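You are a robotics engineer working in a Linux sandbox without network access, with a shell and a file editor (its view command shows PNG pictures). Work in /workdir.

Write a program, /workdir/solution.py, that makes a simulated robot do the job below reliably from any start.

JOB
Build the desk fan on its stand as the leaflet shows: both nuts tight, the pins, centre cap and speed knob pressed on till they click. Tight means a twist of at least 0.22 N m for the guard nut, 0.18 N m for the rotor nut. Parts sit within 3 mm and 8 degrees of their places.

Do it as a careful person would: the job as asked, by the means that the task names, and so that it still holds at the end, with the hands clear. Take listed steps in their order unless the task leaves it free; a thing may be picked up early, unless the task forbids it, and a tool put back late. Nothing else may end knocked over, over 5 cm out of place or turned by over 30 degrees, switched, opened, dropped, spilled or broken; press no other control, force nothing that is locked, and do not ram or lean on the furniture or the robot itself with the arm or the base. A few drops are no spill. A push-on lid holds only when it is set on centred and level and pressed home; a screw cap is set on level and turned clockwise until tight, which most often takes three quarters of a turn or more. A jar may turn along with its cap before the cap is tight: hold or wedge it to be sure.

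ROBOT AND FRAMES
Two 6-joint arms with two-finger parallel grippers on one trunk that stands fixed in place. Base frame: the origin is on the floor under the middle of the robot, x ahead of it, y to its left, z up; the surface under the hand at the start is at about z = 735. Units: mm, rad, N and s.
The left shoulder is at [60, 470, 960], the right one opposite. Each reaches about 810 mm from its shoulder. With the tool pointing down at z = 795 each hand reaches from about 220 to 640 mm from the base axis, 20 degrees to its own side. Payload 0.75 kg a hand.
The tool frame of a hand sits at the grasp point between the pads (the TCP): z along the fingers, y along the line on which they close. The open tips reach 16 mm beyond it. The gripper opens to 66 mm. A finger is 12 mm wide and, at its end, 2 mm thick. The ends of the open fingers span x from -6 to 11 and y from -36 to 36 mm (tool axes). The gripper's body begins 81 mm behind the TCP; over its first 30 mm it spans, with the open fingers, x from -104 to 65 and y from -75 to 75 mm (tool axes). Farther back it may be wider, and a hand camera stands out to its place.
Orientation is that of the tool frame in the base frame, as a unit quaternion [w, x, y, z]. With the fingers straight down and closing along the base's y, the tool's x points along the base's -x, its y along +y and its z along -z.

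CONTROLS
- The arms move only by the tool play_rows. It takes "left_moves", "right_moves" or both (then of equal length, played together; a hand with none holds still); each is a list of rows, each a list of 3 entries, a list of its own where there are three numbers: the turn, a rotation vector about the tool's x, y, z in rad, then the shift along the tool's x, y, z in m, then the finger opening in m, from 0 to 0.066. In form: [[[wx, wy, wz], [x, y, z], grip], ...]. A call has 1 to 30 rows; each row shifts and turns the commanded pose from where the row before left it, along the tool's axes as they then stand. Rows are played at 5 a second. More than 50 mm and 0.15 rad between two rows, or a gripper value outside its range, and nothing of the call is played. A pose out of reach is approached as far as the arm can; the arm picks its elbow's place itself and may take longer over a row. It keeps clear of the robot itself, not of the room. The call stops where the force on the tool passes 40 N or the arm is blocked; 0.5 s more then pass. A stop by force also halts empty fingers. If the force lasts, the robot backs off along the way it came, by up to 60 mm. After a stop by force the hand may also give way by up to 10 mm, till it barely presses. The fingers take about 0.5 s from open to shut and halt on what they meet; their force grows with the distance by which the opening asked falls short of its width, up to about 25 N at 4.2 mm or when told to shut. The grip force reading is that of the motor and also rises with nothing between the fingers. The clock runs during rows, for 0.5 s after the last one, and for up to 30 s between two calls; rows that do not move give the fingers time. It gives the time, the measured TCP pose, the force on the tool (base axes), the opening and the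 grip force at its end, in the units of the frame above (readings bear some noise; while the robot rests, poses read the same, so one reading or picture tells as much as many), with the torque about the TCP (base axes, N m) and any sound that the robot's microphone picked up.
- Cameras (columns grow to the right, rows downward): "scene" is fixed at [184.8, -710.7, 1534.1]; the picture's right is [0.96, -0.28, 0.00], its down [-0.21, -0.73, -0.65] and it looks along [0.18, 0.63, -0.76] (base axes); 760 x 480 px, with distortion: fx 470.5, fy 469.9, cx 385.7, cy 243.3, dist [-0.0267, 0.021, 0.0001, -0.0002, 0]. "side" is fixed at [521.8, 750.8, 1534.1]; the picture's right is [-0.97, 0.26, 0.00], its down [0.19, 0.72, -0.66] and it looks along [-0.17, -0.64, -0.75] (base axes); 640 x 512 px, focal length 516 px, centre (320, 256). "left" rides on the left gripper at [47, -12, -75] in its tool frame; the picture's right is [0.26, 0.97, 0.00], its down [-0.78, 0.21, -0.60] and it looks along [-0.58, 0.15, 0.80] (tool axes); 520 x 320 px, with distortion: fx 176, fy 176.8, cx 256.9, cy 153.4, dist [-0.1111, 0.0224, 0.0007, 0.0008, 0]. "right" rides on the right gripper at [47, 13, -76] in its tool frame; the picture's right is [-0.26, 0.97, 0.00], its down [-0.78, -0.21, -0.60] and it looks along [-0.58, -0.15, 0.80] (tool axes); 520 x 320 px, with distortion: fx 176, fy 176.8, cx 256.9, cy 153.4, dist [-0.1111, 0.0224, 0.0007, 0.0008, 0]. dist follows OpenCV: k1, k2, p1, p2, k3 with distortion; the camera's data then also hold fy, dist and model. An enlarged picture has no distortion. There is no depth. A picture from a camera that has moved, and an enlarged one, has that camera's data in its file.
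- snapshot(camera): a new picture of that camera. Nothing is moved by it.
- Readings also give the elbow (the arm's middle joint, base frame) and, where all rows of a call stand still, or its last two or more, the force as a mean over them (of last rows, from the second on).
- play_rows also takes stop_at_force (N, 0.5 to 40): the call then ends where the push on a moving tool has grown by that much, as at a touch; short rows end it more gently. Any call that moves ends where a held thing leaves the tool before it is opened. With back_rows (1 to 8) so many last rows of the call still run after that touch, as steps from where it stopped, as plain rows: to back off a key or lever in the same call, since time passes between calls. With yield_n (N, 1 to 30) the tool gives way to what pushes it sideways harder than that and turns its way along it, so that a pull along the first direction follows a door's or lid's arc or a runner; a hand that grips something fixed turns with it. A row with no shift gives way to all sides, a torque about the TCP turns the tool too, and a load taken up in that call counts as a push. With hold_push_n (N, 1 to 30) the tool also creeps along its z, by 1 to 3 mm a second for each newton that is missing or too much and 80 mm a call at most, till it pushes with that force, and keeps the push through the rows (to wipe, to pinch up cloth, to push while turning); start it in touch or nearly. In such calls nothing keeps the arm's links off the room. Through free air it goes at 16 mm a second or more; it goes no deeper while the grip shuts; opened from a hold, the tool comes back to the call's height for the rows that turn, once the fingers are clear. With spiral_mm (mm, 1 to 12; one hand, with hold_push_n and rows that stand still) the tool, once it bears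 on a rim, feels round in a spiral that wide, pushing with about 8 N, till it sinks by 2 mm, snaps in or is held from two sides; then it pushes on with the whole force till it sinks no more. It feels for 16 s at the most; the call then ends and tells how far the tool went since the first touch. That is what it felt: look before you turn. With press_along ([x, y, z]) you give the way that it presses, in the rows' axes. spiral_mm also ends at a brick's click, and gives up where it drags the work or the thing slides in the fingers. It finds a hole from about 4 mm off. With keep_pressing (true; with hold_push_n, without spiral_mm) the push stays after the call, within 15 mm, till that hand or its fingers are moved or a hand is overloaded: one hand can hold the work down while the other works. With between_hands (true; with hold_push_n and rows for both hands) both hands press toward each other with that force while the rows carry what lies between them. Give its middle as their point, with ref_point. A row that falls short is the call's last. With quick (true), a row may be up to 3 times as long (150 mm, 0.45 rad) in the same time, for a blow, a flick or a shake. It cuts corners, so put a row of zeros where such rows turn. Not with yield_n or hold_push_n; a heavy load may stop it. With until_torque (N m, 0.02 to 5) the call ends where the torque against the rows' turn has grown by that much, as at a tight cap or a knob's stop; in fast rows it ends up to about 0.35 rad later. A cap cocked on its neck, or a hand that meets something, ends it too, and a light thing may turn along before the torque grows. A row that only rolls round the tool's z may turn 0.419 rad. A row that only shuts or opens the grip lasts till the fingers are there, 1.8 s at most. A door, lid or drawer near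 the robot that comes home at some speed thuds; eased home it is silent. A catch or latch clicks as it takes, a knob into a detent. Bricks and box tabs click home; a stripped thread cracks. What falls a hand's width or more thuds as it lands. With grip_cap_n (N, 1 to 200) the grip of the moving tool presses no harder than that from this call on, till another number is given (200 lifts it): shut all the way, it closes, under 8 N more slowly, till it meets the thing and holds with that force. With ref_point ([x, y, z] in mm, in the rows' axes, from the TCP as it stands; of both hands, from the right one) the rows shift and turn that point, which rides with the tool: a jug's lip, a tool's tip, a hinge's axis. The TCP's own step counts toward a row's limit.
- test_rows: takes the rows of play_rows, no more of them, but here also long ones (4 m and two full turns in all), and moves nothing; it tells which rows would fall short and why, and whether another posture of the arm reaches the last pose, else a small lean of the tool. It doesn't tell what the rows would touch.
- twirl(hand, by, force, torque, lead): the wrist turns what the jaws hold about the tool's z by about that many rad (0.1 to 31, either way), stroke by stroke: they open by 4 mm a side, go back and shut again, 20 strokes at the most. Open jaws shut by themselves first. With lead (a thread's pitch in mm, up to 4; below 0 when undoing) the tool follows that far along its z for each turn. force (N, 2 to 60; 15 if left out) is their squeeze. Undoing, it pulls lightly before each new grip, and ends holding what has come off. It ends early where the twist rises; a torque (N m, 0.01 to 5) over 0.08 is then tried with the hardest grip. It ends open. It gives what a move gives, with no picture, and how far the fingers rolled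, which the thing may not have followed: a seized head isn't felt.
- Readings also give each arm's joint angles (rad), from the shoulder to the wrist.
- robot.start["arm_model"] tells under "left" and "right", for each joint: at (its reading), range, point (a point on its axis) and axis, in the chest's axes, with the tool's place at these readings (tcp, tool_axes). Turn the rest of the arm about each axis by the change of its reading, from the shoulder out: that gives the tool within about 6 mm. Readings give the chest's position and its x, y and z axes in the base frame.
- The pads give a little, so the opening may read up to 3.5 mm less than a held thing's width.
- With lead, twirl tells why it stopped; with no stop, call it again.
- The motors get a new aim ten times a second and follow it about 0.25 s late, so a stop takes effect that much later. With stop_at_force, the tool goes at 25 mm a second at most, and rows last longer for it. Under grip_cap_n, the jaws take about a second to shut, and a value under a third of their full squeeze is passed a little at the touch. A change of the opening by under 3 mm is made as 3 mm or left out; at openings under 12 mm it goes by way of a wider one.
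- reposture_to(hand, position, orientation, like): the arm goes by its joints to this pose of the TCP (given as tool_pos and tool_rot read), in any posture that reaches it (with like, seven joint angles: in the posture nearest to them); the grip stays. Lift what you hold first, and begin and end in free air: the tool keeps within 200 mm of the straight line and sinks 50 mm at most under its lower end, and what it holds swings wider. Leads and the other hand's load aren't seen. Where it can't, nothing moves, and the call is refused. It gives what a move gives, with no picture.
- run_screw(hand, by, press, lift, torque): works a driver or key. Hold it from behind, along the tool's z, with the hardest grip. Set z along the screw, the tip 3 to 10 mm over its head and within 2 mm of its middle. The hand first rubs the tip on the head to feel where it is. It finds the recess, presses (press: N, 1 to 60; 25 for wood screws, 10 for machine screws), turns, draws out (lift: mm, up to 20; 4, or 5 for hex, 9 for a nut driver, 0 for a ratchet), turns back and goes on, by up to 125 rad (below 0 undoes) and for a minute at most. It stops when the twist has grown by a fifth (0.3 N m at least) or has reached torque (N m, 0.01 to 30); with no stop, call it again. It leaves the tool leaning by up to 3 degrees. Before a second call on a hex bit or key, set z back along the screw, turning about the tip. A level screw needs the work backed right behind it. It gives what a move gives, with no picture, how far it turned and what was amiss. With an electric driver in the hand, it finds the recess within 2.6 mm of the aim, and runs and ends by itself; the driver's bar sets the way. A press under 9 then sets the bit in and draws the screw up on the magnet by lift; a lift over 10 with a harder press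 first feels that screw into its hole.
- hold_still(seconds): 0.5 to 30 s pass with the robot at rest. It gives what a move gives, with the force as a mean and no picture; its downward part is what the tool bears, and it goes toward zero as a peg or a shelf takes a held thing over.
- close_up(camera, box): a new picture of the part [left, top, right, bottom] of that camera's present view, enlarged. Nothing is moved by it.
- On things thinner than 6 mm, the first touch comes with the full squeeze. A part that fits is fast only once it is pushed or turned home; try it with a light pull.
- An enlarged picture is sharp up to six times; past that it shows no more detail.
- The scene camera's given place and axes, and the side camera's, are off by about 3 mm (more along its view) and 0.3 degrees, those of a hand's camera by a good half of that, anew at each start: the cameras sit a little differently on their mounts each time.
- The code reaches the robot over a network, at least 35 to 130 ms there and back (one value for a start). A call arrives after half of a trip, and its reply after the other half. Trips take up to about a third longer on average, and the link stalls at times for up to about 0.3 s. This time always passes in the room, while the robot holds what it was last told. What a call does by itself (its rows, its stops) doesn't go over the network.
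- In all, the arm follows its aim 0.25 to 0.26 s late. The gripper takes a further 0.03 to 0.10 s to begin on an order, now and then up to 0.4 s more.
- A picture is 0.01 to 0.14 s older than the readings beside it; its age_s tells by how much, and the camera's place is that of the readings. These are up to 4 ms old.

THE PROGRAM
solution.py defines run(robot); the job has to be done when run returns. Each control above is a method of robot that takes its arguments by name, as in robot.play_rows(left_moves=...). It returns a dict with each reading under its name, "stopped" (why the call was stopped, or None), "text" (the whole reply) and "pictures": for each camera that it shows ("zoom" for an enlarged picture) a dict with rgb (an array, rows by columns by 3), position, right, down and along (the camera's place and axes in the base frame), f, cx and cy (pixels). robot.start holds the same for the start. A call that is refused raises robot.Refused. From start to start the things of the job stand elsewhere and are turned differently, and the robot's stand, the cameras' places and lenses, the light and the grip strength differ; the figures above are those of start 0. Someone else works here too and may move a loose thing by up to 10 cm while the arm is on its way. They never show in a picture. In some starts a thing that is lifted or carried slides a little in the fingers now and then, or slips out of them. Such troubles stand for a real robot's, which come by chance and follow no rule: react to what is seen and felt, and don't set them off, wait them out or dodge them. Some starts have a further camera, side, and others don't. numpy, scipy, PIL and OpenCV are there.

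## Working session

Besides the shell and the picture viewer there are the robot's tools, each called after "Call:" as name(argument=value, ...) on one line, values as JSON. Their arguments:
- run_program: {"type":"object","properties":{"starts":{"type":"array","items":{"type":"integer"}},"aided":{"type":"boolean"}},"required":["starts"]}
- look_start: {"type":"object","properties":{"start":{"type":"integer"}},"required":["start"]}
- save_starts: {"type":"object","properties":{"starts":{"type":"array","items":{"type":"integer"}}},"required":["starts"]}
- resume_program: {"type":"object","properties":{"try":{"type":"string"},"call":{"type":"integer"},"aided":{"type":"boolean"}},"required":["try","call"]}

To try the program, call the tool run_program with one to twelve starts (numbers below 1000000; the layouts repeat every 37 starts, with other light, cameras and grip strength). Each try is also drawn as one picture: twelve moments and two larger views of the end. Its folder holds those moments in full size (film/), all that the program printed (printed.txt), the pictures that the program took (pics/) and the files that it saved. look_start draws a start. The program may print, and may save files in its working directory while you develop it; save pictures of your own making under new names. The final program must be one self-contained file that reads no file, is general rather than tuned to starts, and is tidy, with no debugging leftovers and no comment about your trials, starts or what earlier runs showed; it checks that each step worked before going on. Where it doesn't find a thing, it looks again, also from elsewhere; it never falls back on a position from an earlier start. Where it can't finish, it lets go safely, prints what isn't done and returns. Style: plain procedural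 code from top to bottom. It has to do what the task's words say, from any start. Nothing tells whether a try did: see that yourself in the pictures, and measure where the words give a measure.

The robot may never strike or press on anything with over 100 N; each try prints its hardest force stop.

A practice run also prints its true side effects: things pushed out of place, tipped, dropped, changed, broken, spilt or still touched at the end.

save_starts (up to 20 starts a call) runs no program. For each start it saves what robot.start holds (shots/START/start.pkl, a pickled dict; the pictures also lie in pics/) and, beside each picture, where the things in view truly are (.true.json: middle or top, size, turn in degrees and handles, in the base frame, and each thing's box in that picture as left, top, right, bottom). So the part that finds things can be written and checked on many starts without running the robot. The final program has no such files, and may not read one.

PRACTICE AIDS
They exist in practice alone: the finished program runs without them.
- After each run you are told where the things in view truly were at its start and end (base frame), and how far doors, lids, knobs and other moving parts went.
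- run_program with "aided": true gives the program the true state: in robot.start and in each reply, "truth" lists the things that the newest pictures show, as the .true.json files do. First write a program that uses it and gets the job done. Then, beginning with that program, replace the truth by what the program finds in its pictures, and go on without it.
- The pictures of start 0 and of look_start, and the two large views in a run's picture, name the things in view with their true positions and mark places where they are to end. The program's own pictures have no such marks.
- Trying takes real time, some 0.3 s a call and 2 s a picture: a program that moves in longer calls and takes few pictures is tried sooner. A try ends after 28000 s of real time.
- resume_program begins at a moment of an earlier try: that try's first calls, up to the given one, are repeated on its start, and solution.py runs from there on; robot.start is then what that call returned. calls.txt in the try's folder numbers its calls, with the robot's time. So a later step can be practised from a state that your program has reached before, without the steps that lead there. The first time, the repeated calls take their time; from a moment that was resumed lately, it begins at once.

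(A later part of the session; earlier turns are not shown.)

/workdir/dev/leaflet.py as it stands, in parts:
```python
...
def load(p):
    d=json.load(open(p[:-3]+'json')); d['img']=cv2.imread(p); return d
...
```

View /workdir/view/leaflet.png

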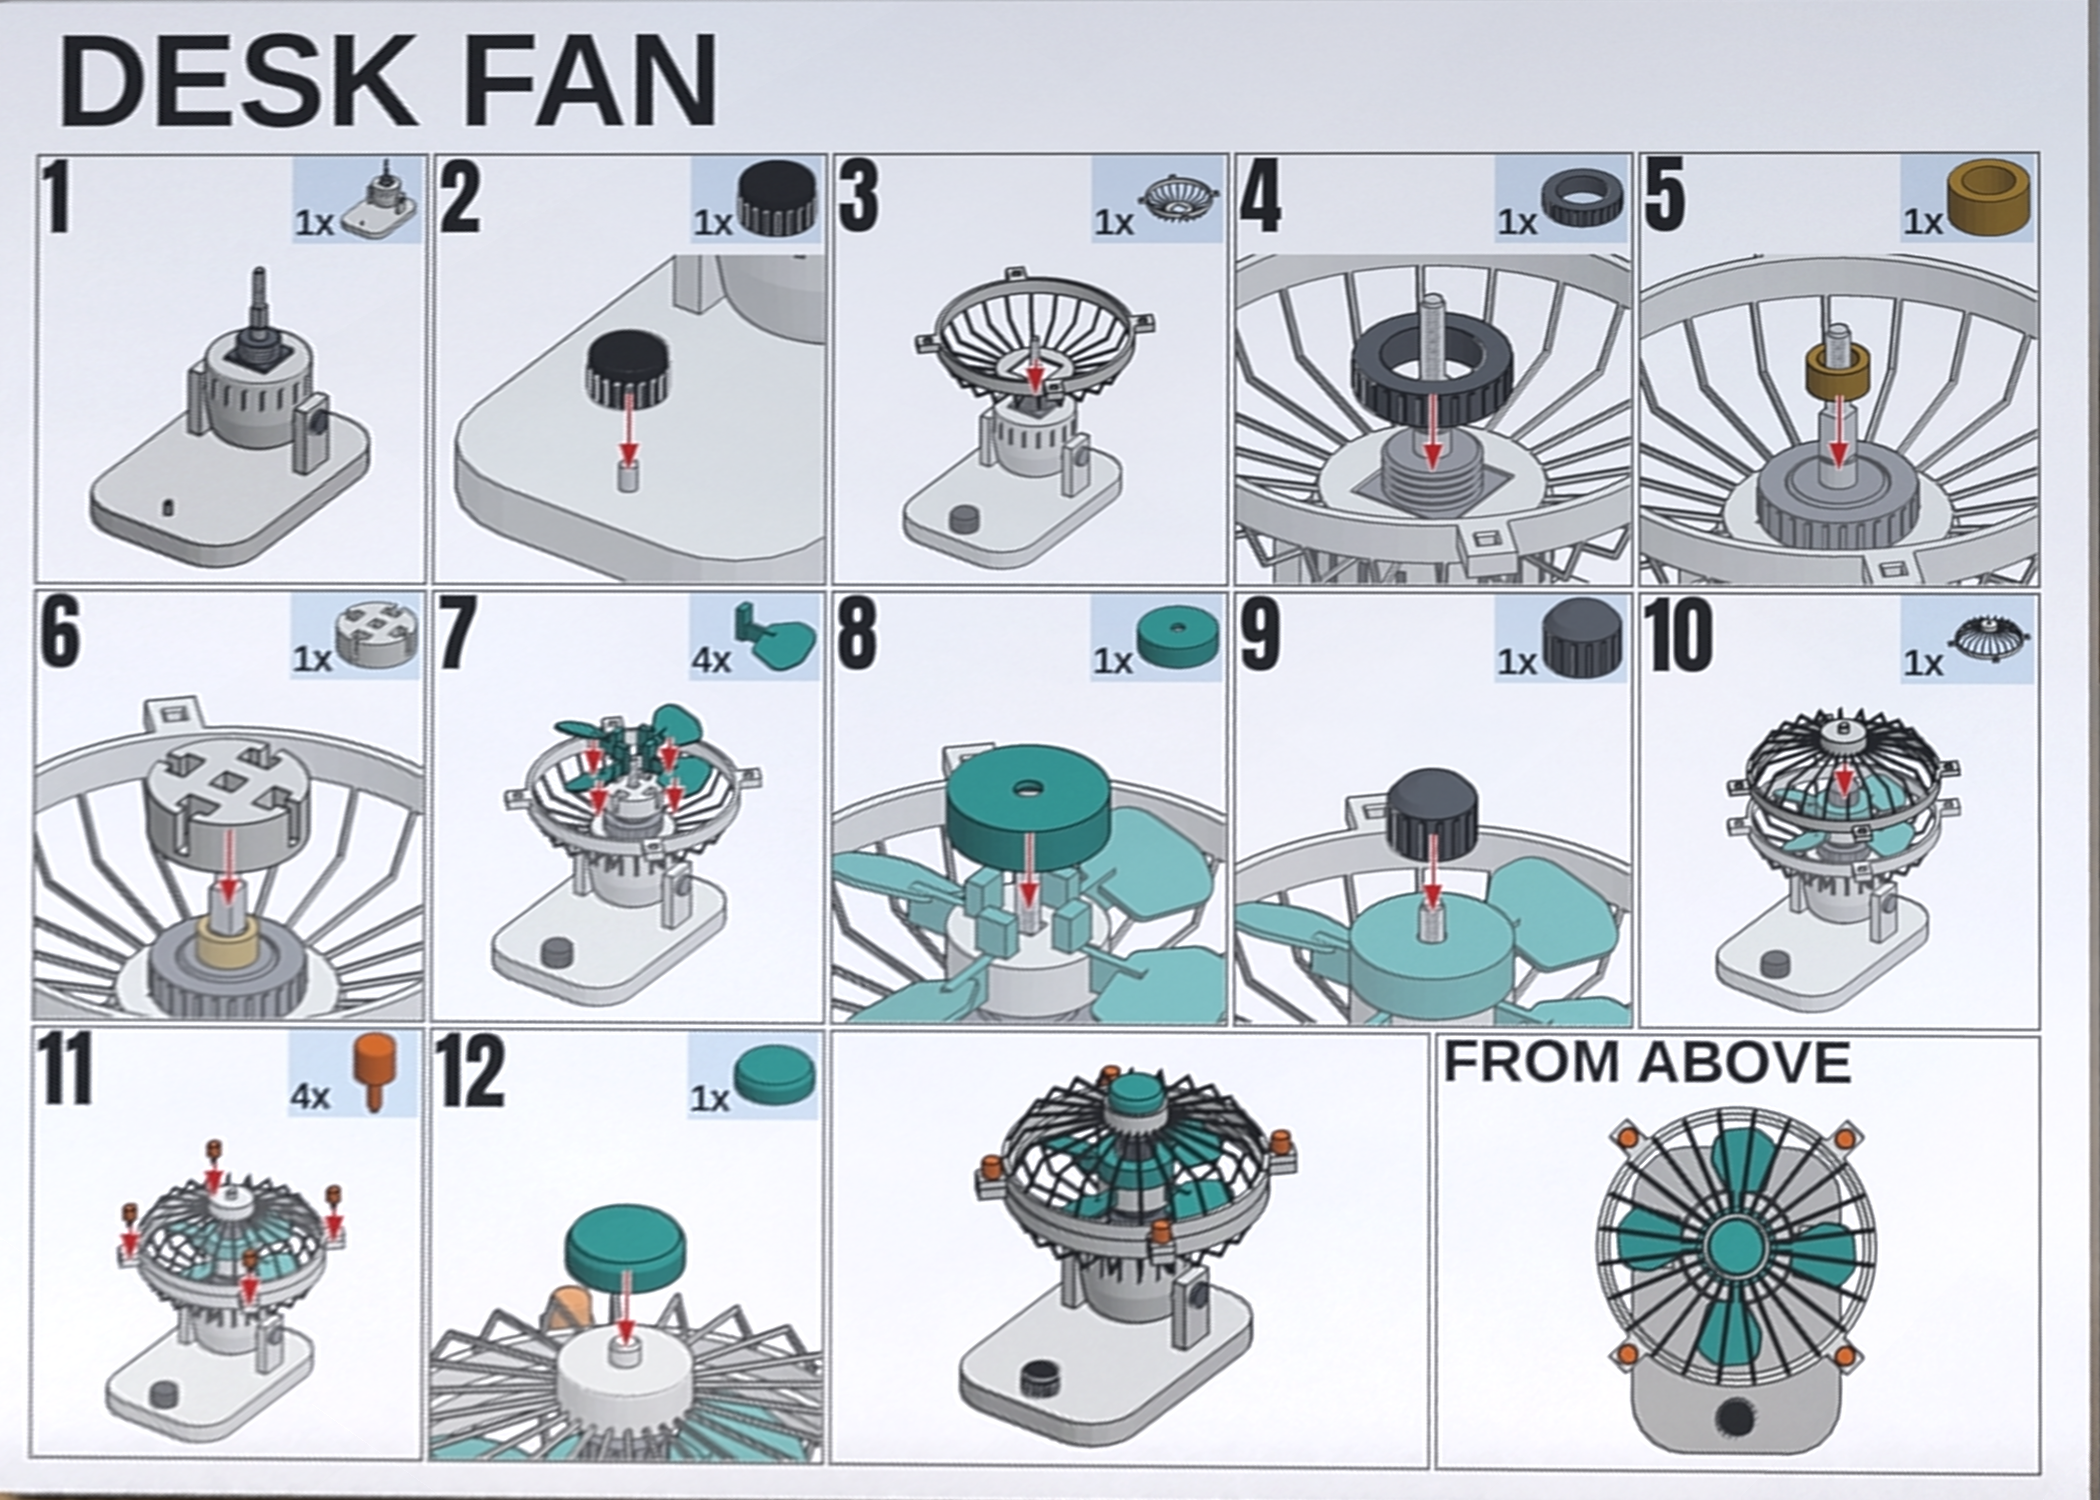

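```bash
cd /workdir; cat > dev/mont.py <<'EOF'
import cv2, sys, numpy as np
def mont(files, out, cols=2, w=None, gain=1.0, labels=True):
    ims=[cv2.imread(f) if isinstance(f,str) else f for f in files]
    if w: ims=[cv2.resize(i,(w,int(i.shape[0]*w/i.shape[1])),interpolation=cv2.INTER_AREA if w<i.shape[1] else cv2.INTER_CUBIC) for i in ims]
    H=max(i.shape[0] for i in ims);W=max(i.shape[1] for i in ims)
    rows=(len(ims)+cols-1)//cols
    o=np.zeros((rows*H,cols*W,3),np.uint8)
    for k,i in enumerate(ims):
        i=np.clip(i*gain,0,255).astype(np.uint8)
        if labels and isinstance(files[k],str):
            cv2.putText(i,'/'.join(files[k].split('/')[-3::2])[:-4],(3,12),0,0.42,(0,255,255),1)
        o[k//cols*H:k//cols*H+i.shape[0],k%cols*W:k%cols*W+i.shape[1]]=i
    cv2.imwrite(out,o)
if __name__=='__main__':
    mont(sys.argv[5:],sys.argv[1],int(sys.argv[2]),int(sys.argv[3]) or None,float(sys.argv[4]))
EOF
python3 dev/mont.py view/a.png 2 0 1.4 runs/003_start0/pics/009_zoom.png runs/003_start0/pics/01[0-3]_zoom.png
python3 dev/mont.py view/b.png 3 0 1.3 runs/003_start0/pics/01[4-9]_zoom.png
python3 dev/mont.py view/c.png 3 640 1.3 shots/{1,2,3,4,5,6,7,8,9}/pics/000_scene.png
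```

```text
(no output)
```

View /workdir/view/a.png

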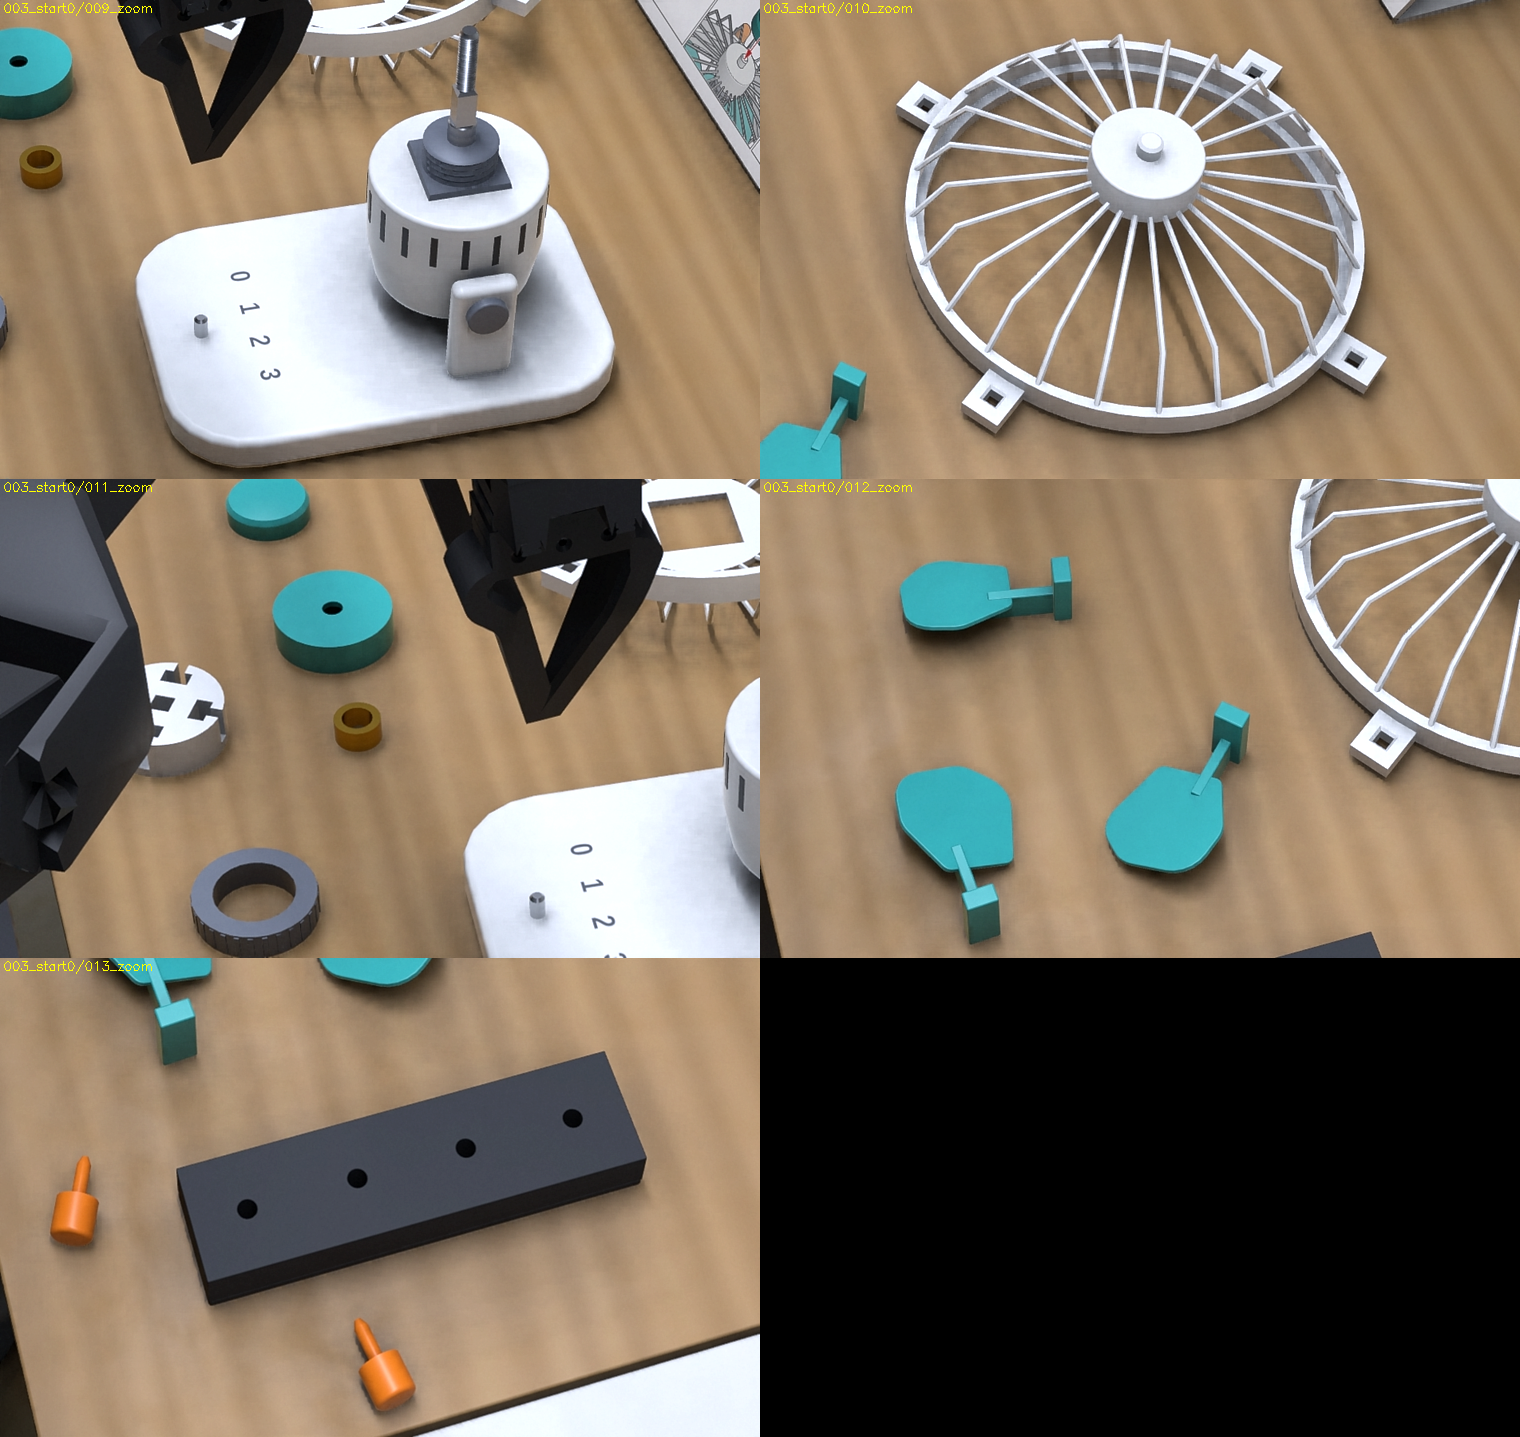

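View /workdir/view/b.png

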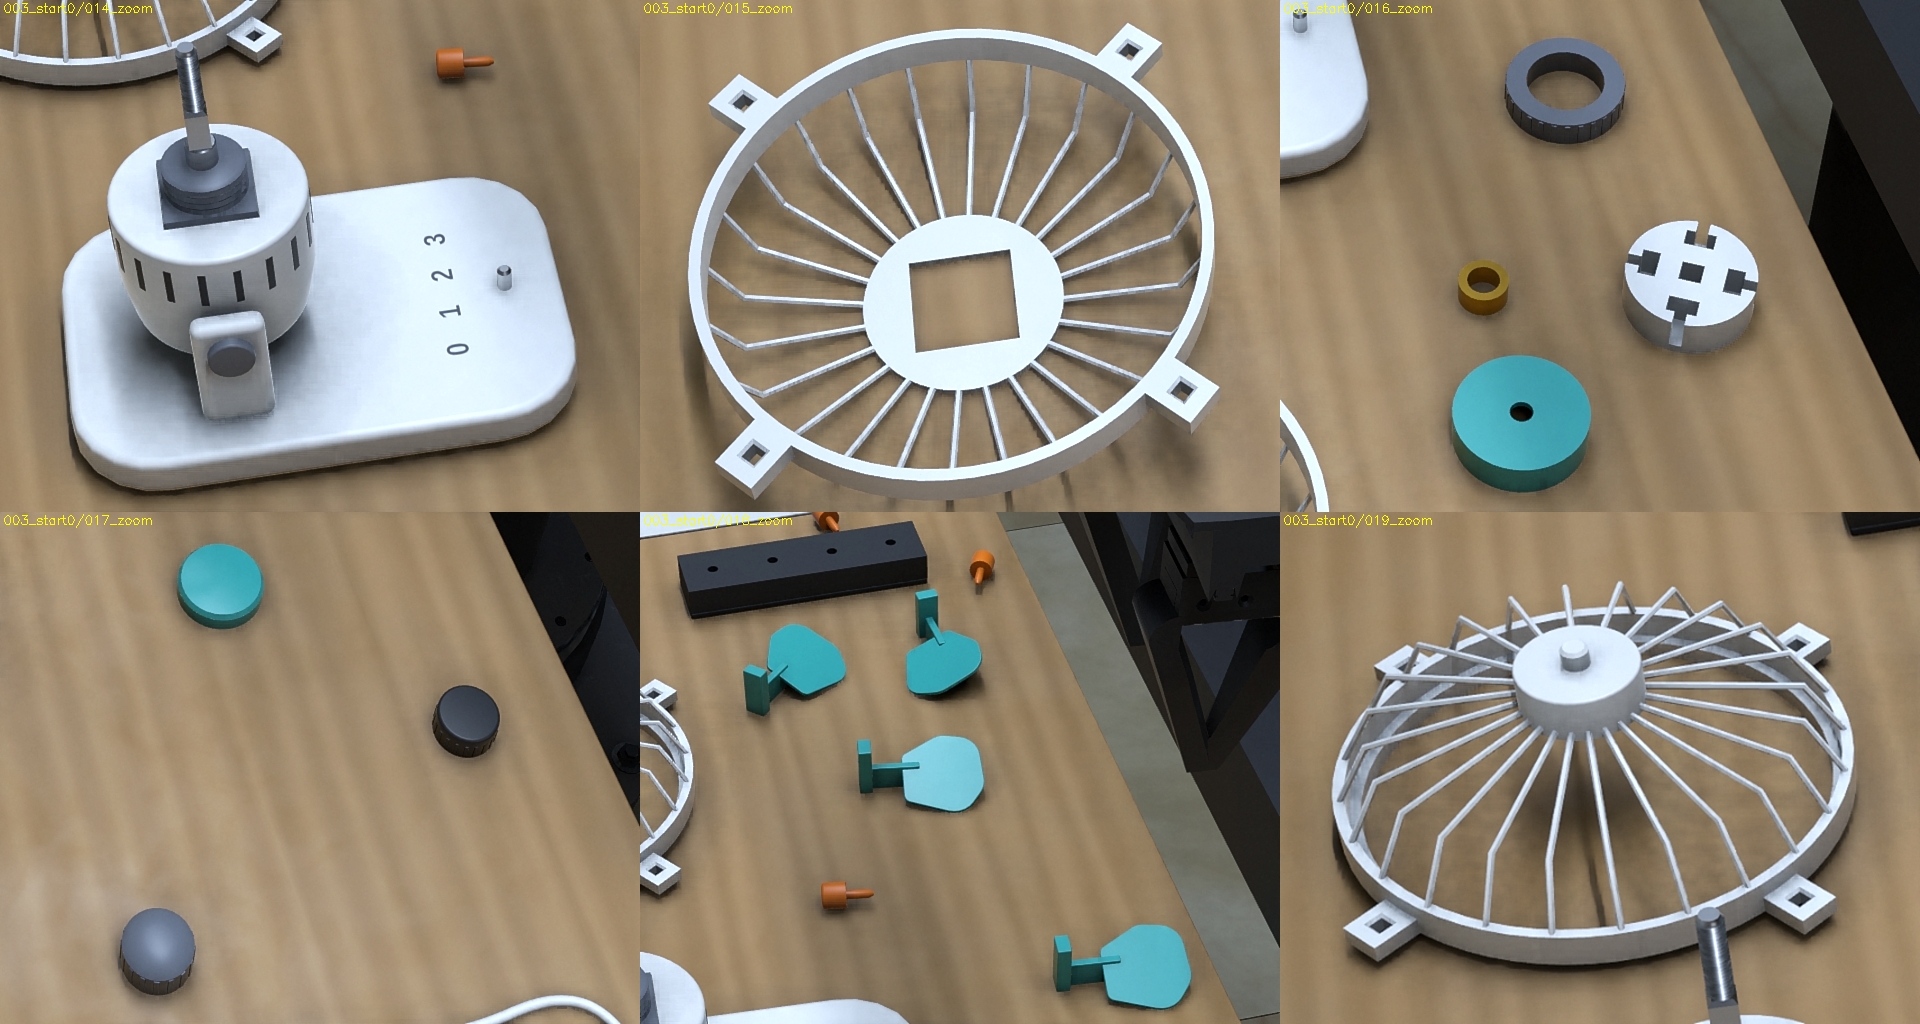

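View /workdir/view/c.png

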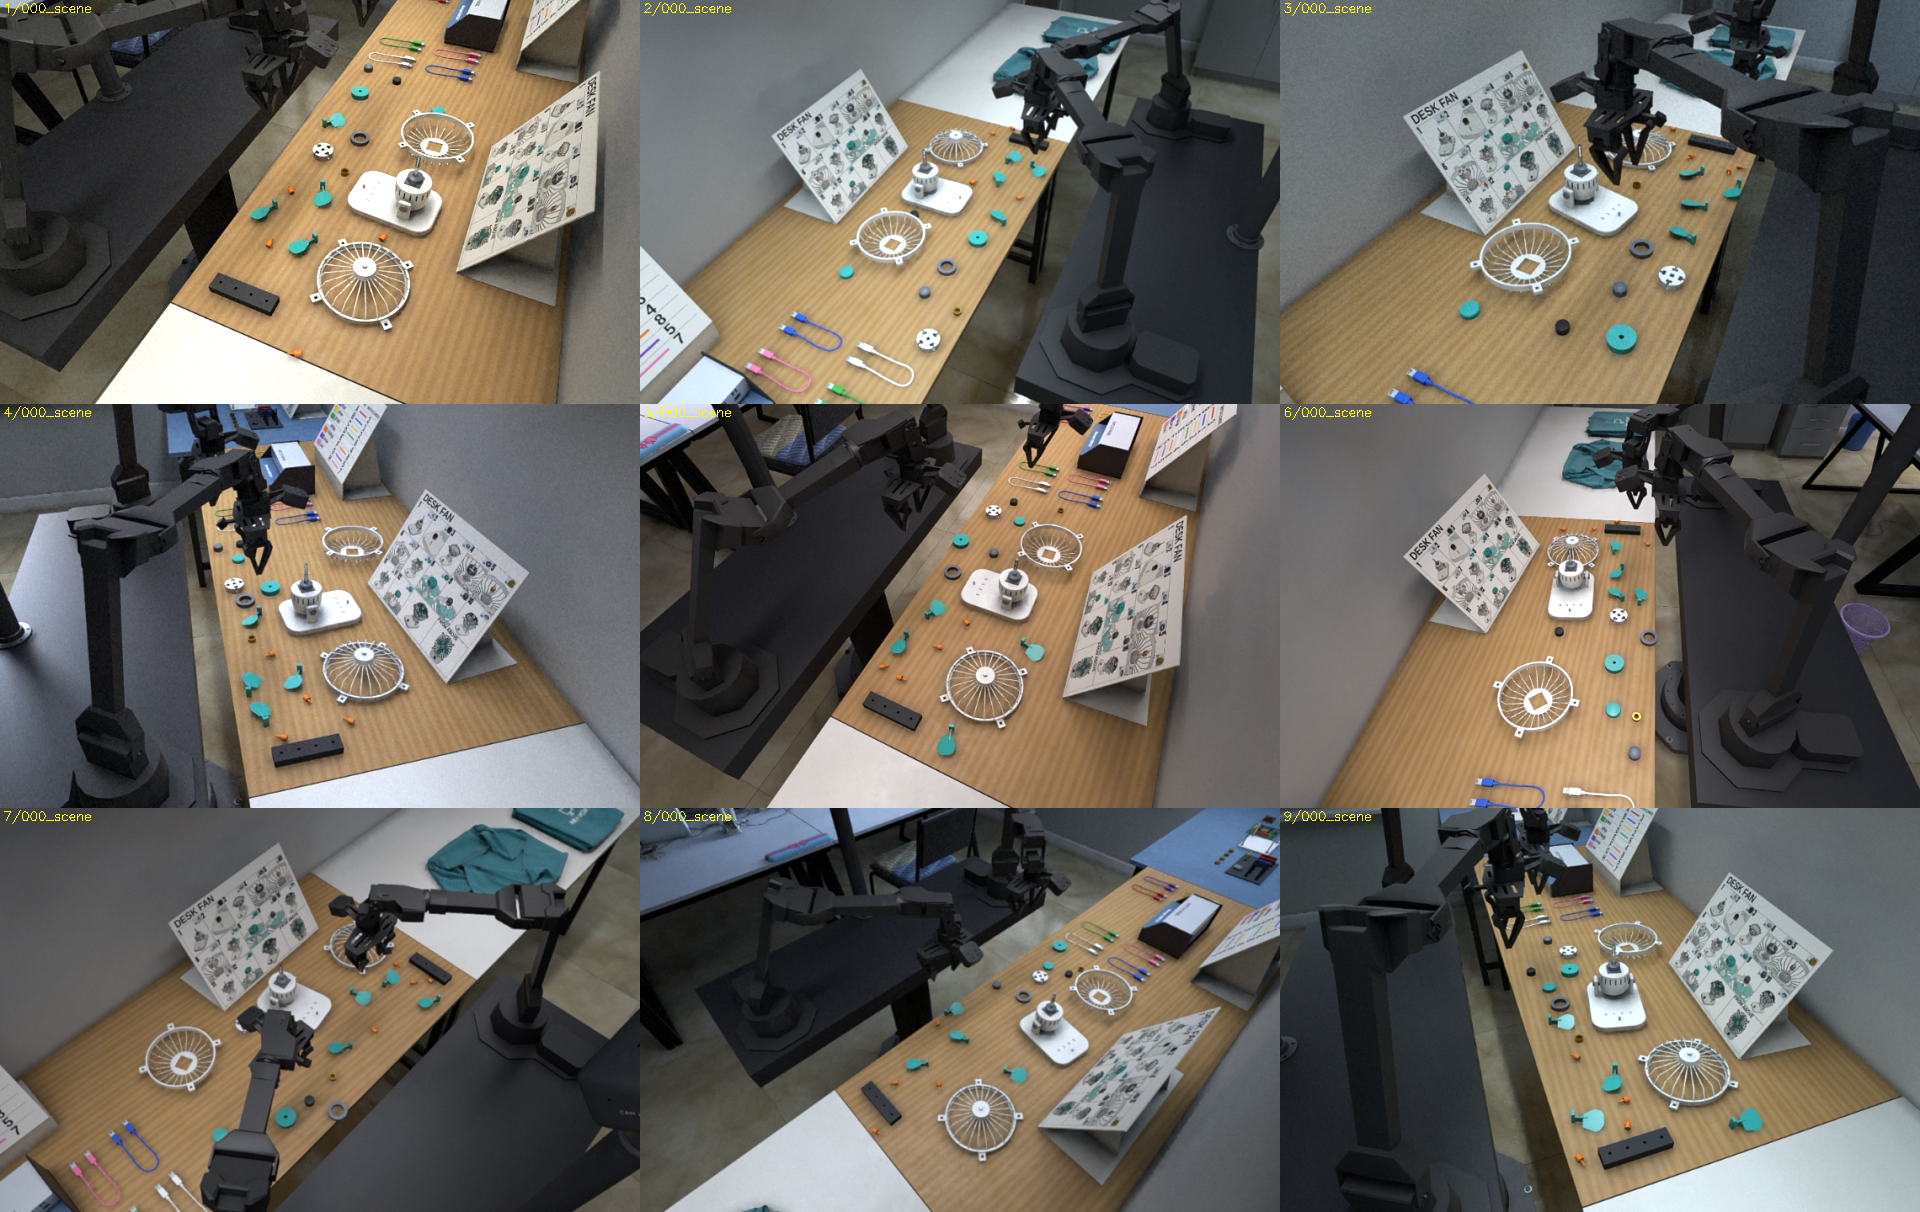

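```bash
cd /workdir; cat > dev/tab.py <<'EOF'
import pickle, json, glob, numpy as np, collections
allp=collections.defaultdict(list)
for s in range(20):
    st=pickle.load(open(f'shots/{s}/start.pkl','rb'))
    th={}
    for f in glob.glob(f'shots/{s}/pics/*.true.json'):
        for t in json.load(open(f))['things']: th[(t['name'],tuple(t['centre']))]=t
    p=st['pictures']
    print(s,len(th),'scene',np.round(p['scene']['position']),round(p['scene']['f']),p['scene']['rgb'].shape[:2],'side',np.round(p['side']['position']) if 'side' in p else None,round(p['side']['f']) if 'side' in p else '', 'chest',st['chest position'],st['arm_model']['left']['point'][1], p['left']['f'],p['left']['rgb'].shape[:2],st['left_tool_pos'],st['right_tool_pos'])
    for t in th.values(): allp[t['name']].append(t['centre']+[t['yaw'],t['tilt']]+t['size']+t['foot_top_z']+[s])
for k,v in allp.items():
    v=np.array(v);print(k,len(v),'min',v.min(0)[:-1],'\n     max',v.max(0)[:-1])
print(np.array(allp['fan stand'])[:,[0,1,3,8]].tolist())
import matplotlib
EOF
python3 dev/tab.py; python3 -c "import numba" ; which gcc g++ cc; pip list 2>/dev/null
```

```text
0 16 scene [ 185. -711. 1534.] 470 (480, 760) side [ 522.  751. 1534.] 516 chest [-0.1, -0.2, 959.9] [60.0, 470.0, 0.0] 176.0 (320, 520) [306.4, 176.6, 1081.6] [336.1, -106.7, 1022.2]
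1 16 scene [ 690. -678. 1499.] 526 (480, 760) side [ 130.  796. 1499.] 496 chest [-0.0, 0.0, 960.1] [60.0, 470.0, 0.0] 176.0 (320, 520) [386.3, 257.7, 1040.0] [340.1, -92.6, 1020.7]
2 16 scene [  57. 1086. 1719.] 584 (480, 760) side [ 176. -791. 1843.] 703 chest [0.1, -0.1, 959.9] [60.0, 470.0, 0.0] 176.0 (320, 520) [311.5, 166.6, 1076.6] [337.8, -100.2, 971.1]
3 16 scene [ 163.  774. 1420.] 538 (480, 760) side [ 323. -706. 1594.] 570 chest [0.1, 0.2, 960.0] [60.0, 470.0, 0.0] 176.0 (320, 520) [391.7, 210.2, 1025.5] [278.4, -75.5, 1059.7]
4 16 scene [  239. -1028.  1586.] 629 (480, 760) side [ 819.  704. 1404.] 559 chest [-0.1, -0.1, 960.1] [60.0, 470.0, 0.0] 176.0 (320, 520) [269.8, 102.6, 1074.0] [327.2, -129.4, 1029.3]
5 16 scene [ 668. -566. 1587.] 454 (480, 760) side [ 120.  574. 1715.] 581 chest [-0.2, -0.1, 960.0] [60.0, 470.0, 0.0] 176.0 (320, 520) [439.3, 355.3, 1010.1] [286.7, -30.7, 1050.6]
6 16 scene [ 331.  774. 1559.] 417 (480, 760) side [ 713. -483. 1672.] 538 chest [-0.0, -0.0, 960.0] [60.0, 470.0, 0.0] 176.0 (320, 520) [261.4, 123.3, 1086.0] [330.2, -122.2, 1017.6]
7 16 scene [ -88.  423. 1993.] 629 (480, 760) side [ 123. -822. 1993.] 703 chest [-0.0, 0.0, 960.0] [60.0, 470.0, 0.0] 176.0 (320, 520) [341.9, 83.1, 971.6] [385.0, -244.3, 1035.3]
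8 16 scene [ 869. -506. 1622.] 419 (480, 760) side [ -136. -1077.  2160.] 703 chest [0.1, 0.1, 960.1] [60.0, 470.0, 0.0] 176.0 (320, 520) [359.6, 212.2, 1032.2] [342.9, -77.5, 971.6]
9 16 scene [ 218. -791. 1430.] 509 (480, 760) side [ 760. -568. 1645.] 484 chest [-0.1, 0.0, 960.0] [60.0, 470.0, 0.0] 176.0 (320, 520) [398.2, 217.3, 1017.3] [281.3, -65.4, 1048.2]
10 16 scene [ 129.  758. 1486.] 524 (480, 760) side [ 311. -898. 1486.] 594 chest [0.0, 0.0, 959.9] [60.0, 470.0, 0.0] 176.0 (320, 520) [273.2, 92.4, 1076.4] [365.4, -201.4, 1020.5]
11 16 scene [ 250.  894. 1415.] 515 (480, 760) side [-262. -737. 1745.] 703 chest [-0.1, 0.0, 960.1] [60.0, 470.0, 0.0] 176.0 (320, 520) [411.3, 395.9, 1095.7] [349.3, -41.5, 970.2]
12 16 scene [-135. -697. 1956.] 629 (480, 760) side [ 689.  571. 1688.] 557 chest [-0.1, 0.2, 959.9] [60.0, 470.0, 0.0] 176.0 (320, 520) [327.8, 131.3, 999.5] [333.2, -115.4, 1034.9]
13 16 scene [  35.  911. 1416.] 489 (480, 760) side [ 694.  936. 1416.] 575 chest [0.0, -0.2, 960.0] [60.0, 470.0, 0.0] 176.0 (320, 520) [349.3, 331.8, 1095.4] [352.7, 7.3, 970.6]
14 16 scene [  135. -1009.  1808.] 629 (480, 760) side [ 761.  531. 1620.] 539 chest [0.1, 0.0, 960.1] [60.0, 470.0, 0.0] 176.0 (320, 520) [320.0, 150.4, 1032.4] [422.2, -248.9, 1016.8]
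15 16 scene [ 187.  940. 1464.] 528 (480, 760) side [  12. 1554. 1858.] 703 chest [-0.0, -0.0, 960.2] [60.0, 470.0, 0.0] 176.0 (320, 520) [345.8, 234.8, 1095.1] [346.7, -62.9, 1028.9]
16 16 scene [ 162.  851. 1494.] 487 (480, 760) side [ 484. -478. 1688.] 478 chest [-0.2, 0.3, 959.9] [60.0, 470.0, 0.0] 176.0 (320, 520) [344.4, 236.7, 1093.0] [348.3, -56.3, 1021.7]
17 16 scene [-252. -592. 1905.] 629 (480, 760) side [ 642. -526. 1648.] 481 chest [0.1, 0.1, 959.9] [60.0, 470.0, 0.0] 176.0 (320, 520) [362.7, 370.8, 1073.5] [351.4, -24.0, 971.3]
18 16 scene [ 620. -660. 1554.] 426 (480, 760) side [  10. -647. 1978.] 703 chest [0.1, 0.0, 960.0] [60.0, 470.0, 0.0] 176.0 (320, 520) [334.8, 249.9, 1088.4] [344.3, -71.4, 971.7]
19 16 scene [  175. -1017.  1541.] 629 (480, 760) side [ 218.  920. 1375.] 534 chest [0.1, 0.1, 959.9] [60.0, 470.0, 0.0] 176.0 (320, 520) [367.4, 197.8, 1002.1] [346.4, -59.3, 971.5]
fan stand 20 min [ 358. -161.  818. -176.    0.  136.  200.  167.  735.  902.] 
     max [624. 117. 818.  95.   0. 136. 200. 167. 735. 902.]
rear guard 20 min [ 480.  176.  757. -179.    0.  182.  182.   45.  735.  779.] 
     max [673. 413. 757. 114.   0. 182. 182.  45. 735. 779.]
brass spacer 20 min [ 277. -114.  740. -163.    0.   20.   20.   10.  735.  745.] 
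     max [578. 511. 740. 153.   0.  20.  20.  10. 735. 745.]
rotor hub 20 min [ 255. -119.  744. -130.    0.   52.   52.   18.  735.  753.] 
     max [625. 558. 744. 173.   0.  52.  52.  18. 735. 753.]
fan blade 80 min [ 242. -440.  748. -176.    0.   64.   42.   26.  735.  761.] 
     max [644. 224. 748. 174.   0.  64.  42.  26. 735. 761.]
hub cover 20 min [ 253.   98.  742. -167.    0.   52.   52.   15.  735.  750.] 
     max [554. 541. 742. 173.   0.  52.  52.  15. 735. 750.]
front guard 20 min [ 485. -459.  768. -179.    0.  182.  182.   67.  735.  802.] 
     max [ 683. -123.  768.  100.    0.  182.  182.   67.  735.  802.]
guard nut 20 min [ 233.   -6.  741. -178.    0.   50.   50.   12.  735.  747.] 
     max [465. 516. 741. 167.   0.  50.  50.  12. 735. 747.]
rotor nut 20 min [ 233.   18.  745. -173.    0.   28.   28.   21.  735.  756.] 
     max [702. 585. 745. 177.   0.  28.  28.  21. 735. 756.]
guard pin 80 min [ 220. -505.  742. -179.   91.   13.   13.   26.  735.  748.] 
     max [609.  50. 742. 176.  91.  13.  13.  26. 735. 748.]
[[450.0, 25.0, -94.0, 735.0], [563.0, 5.0, -94.0, 735.0], [624.0, 99.0, -88.0, 735.0], [552.0, 16.0, -102.0, 735.0], [500.0, 28.0, 95.0, 735.0], [463.0, 79.0, -89.0, 735.0], [509.0, 18.0, -176.0, 735.0], [574.0, -161.0, -77.0, 735.0], [601.0, 117.0, 82.0, 735.0], [535.0, 23.0, -13.0, 735.0], [495.0, -69.0, 2.0, 735.0], [493.0, 45.0, -98.0, 735.0], [526.0, -4.0, 73.0, 735.0], [358.0, 96.0, 87.0, 735.0], [435.0, -72.0, -169.0, 735.0], [585.0, 85.0, -89.0, 735.0], [445.0, 36.0, -92.0, 735.0], [443.0, 54.0, 12.0, 735.0], [586.0, 30.0, -5.0, 735.0], [594.0, 84.0, 91.0, 735.0]]Traceback (most recent call last):
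  File "/workdir/dev/tab.py", line 14, in <module>
    import matplotlib
ModuleNotFoundError: No module named 'matplotlib'
Traceback (most recent call last):
  File "<string>", line 1, in <module>
    import numba
ModuleNotFoundError: No module named 'numba'
which: no gcc in (/usr/local/sbin:/usr/local/bin:/usr/sbin:/usr/bin:/sbin:/bin)
which: no g++ in (/usr/local/sbin:/usr/local/bin:/usr/sbin:/usr/bin:/sbin:/bin)
which: no cc in (/usr/local/sbin:/usr/local/bin:/usr/sbin:/usr/bin:/sbin:/bin)
```

```bash
cd /workdir; cat > dev/common.py <<'EOF'
import pickle, json, glob, numpy as np, cv2
def start(s): return pickle.load(open(f'/workdir/shots/{s}/start.pkl','rb'))
def truth(s):
    th={}
    for f in glob.glob(f'/workdir/shots/{s}/pics/*.true.json'):
        for t in json.load(open(f))['things']: th[(t['name'],tuple(t['centre']))]=t
    return list(th.values())
def loadpic(p):
    d=json.load(open(p[:-3]+'json')); d['rgb']=cv2.imread(p)[:,:,::-1].copy(); return d
def proj(p,X):
    R=np.array([p['right'],p['down'],p['along']]); c=(np.asarray(X,float)-p['position'])@R.T
    x=c[...,0]/c[...,2];y=c[...,1]/c[...,2]
    if 'dist' in p:
        k1,k2,p1,p2,k3=p['dist'];r2=x*x+y*y;s=1+k1*r2+k2*r2*r2+k3*r2**3
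        x,y=x*s+2*p1*x*y+p2*(r2+2*x*x),y*s+p1*(r2+2*y*y)+2*p2*x*y
    return np.stack([p['f']*x+p['cx'],p.get('fy',p['f'])*y+p['cy']],-1)
EOF
cat > dev/top.py <<'EOF'
import sys; sys.path.insert(0,'/workdir/dev')
from common import *
from mont import mont
ims=[]
sc=2.2
for s in map(int,sys.argv[2:]):
    st=start(s);p=st['pictures']['scene']
    ys=np.arange(700,-700,-sc);xs=np.arange(900,0,-sc)
    G=np.stack(list(np.meshgrid(xs,ys,indexing='ij'))+[np.full((len(xs),len(ys)),738)],-1)
    def top(p):
        uv=proj(p,G).astype(np.float32); return cv2.remap(p['rgb'][:,:,::-1],uv[...,0],uv[...,1],cv2.INTER_LINEAR)
    im=top(p)
    im=np.clip(im*1.3,0,255).astype(np.uint8)
    P=lambda x,y:(int((700-y)/sc),int((900-x)/sc))
    for y in (470,-470):
        cv2.circle(im,P(60,y),int(600/sc),(0,255,255),1);cv2.circle(im,P(60,y),int(740/sc),(0,120,255),1)
    for t in truth(s): cv2.circle(im,P(*t['centre'][:2]),3,(255,0,255),-1)
    cv2.putText(im,str(s),(5,25),0,0.9,(0,255,0),2)
    ims.append(im)
mont(ims,sys.argv[1],3)
EOF
python3 dev/top.py view/a.png 0 1 2 3 4 5 6 7 8 9 10 11;python3 dev/top.py view/b.png 12 13 14 15 16 17 18 19; python3 -c "
import sys; sys.path.insert(0,'dev')
from common import *
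st=start(0); print(st.keys()); print({k:(v if k!='rgb' else v.shape) for k,v in st['pictures']['left'].items()})"
```

```text
dict_keys(['stopped', 'text', 'time', 'left_tool_pos', 'left_tool_rot', 'left_force', 'left_torque', 'left_grip_width', 'left_gripper_force', 'left_joint angles', 'left_elbow', 'right_tool_pos', 'right_tool_rot', 'right_force', 'right_torque', 'right_grip_width', 'right_gripper_force', 'right_joint angles', 'right_elbow', 'chest position', 'chest axes', 'pictures', 'arm_model'])
{'position': array([ 259.4,  163.5, 1158.2]), 'right': array([-0.2546,  0.9669,  0.0138]), 'down': array([0.7809, 0.1973, 0.5926]), 'along': array([ 0.5703,  0.1617, -0.8053]), 'f': 176.0, 'cx': 256.9, 'cy': 153.4, 'fy': 176.8, 'dist': array([-0.1111,  0.0224,  0.0007,  0.0008,  0.    ]), 'model': 'radial', 'age_s': 0.02, 'rgb': (320, 520, 3)}
```

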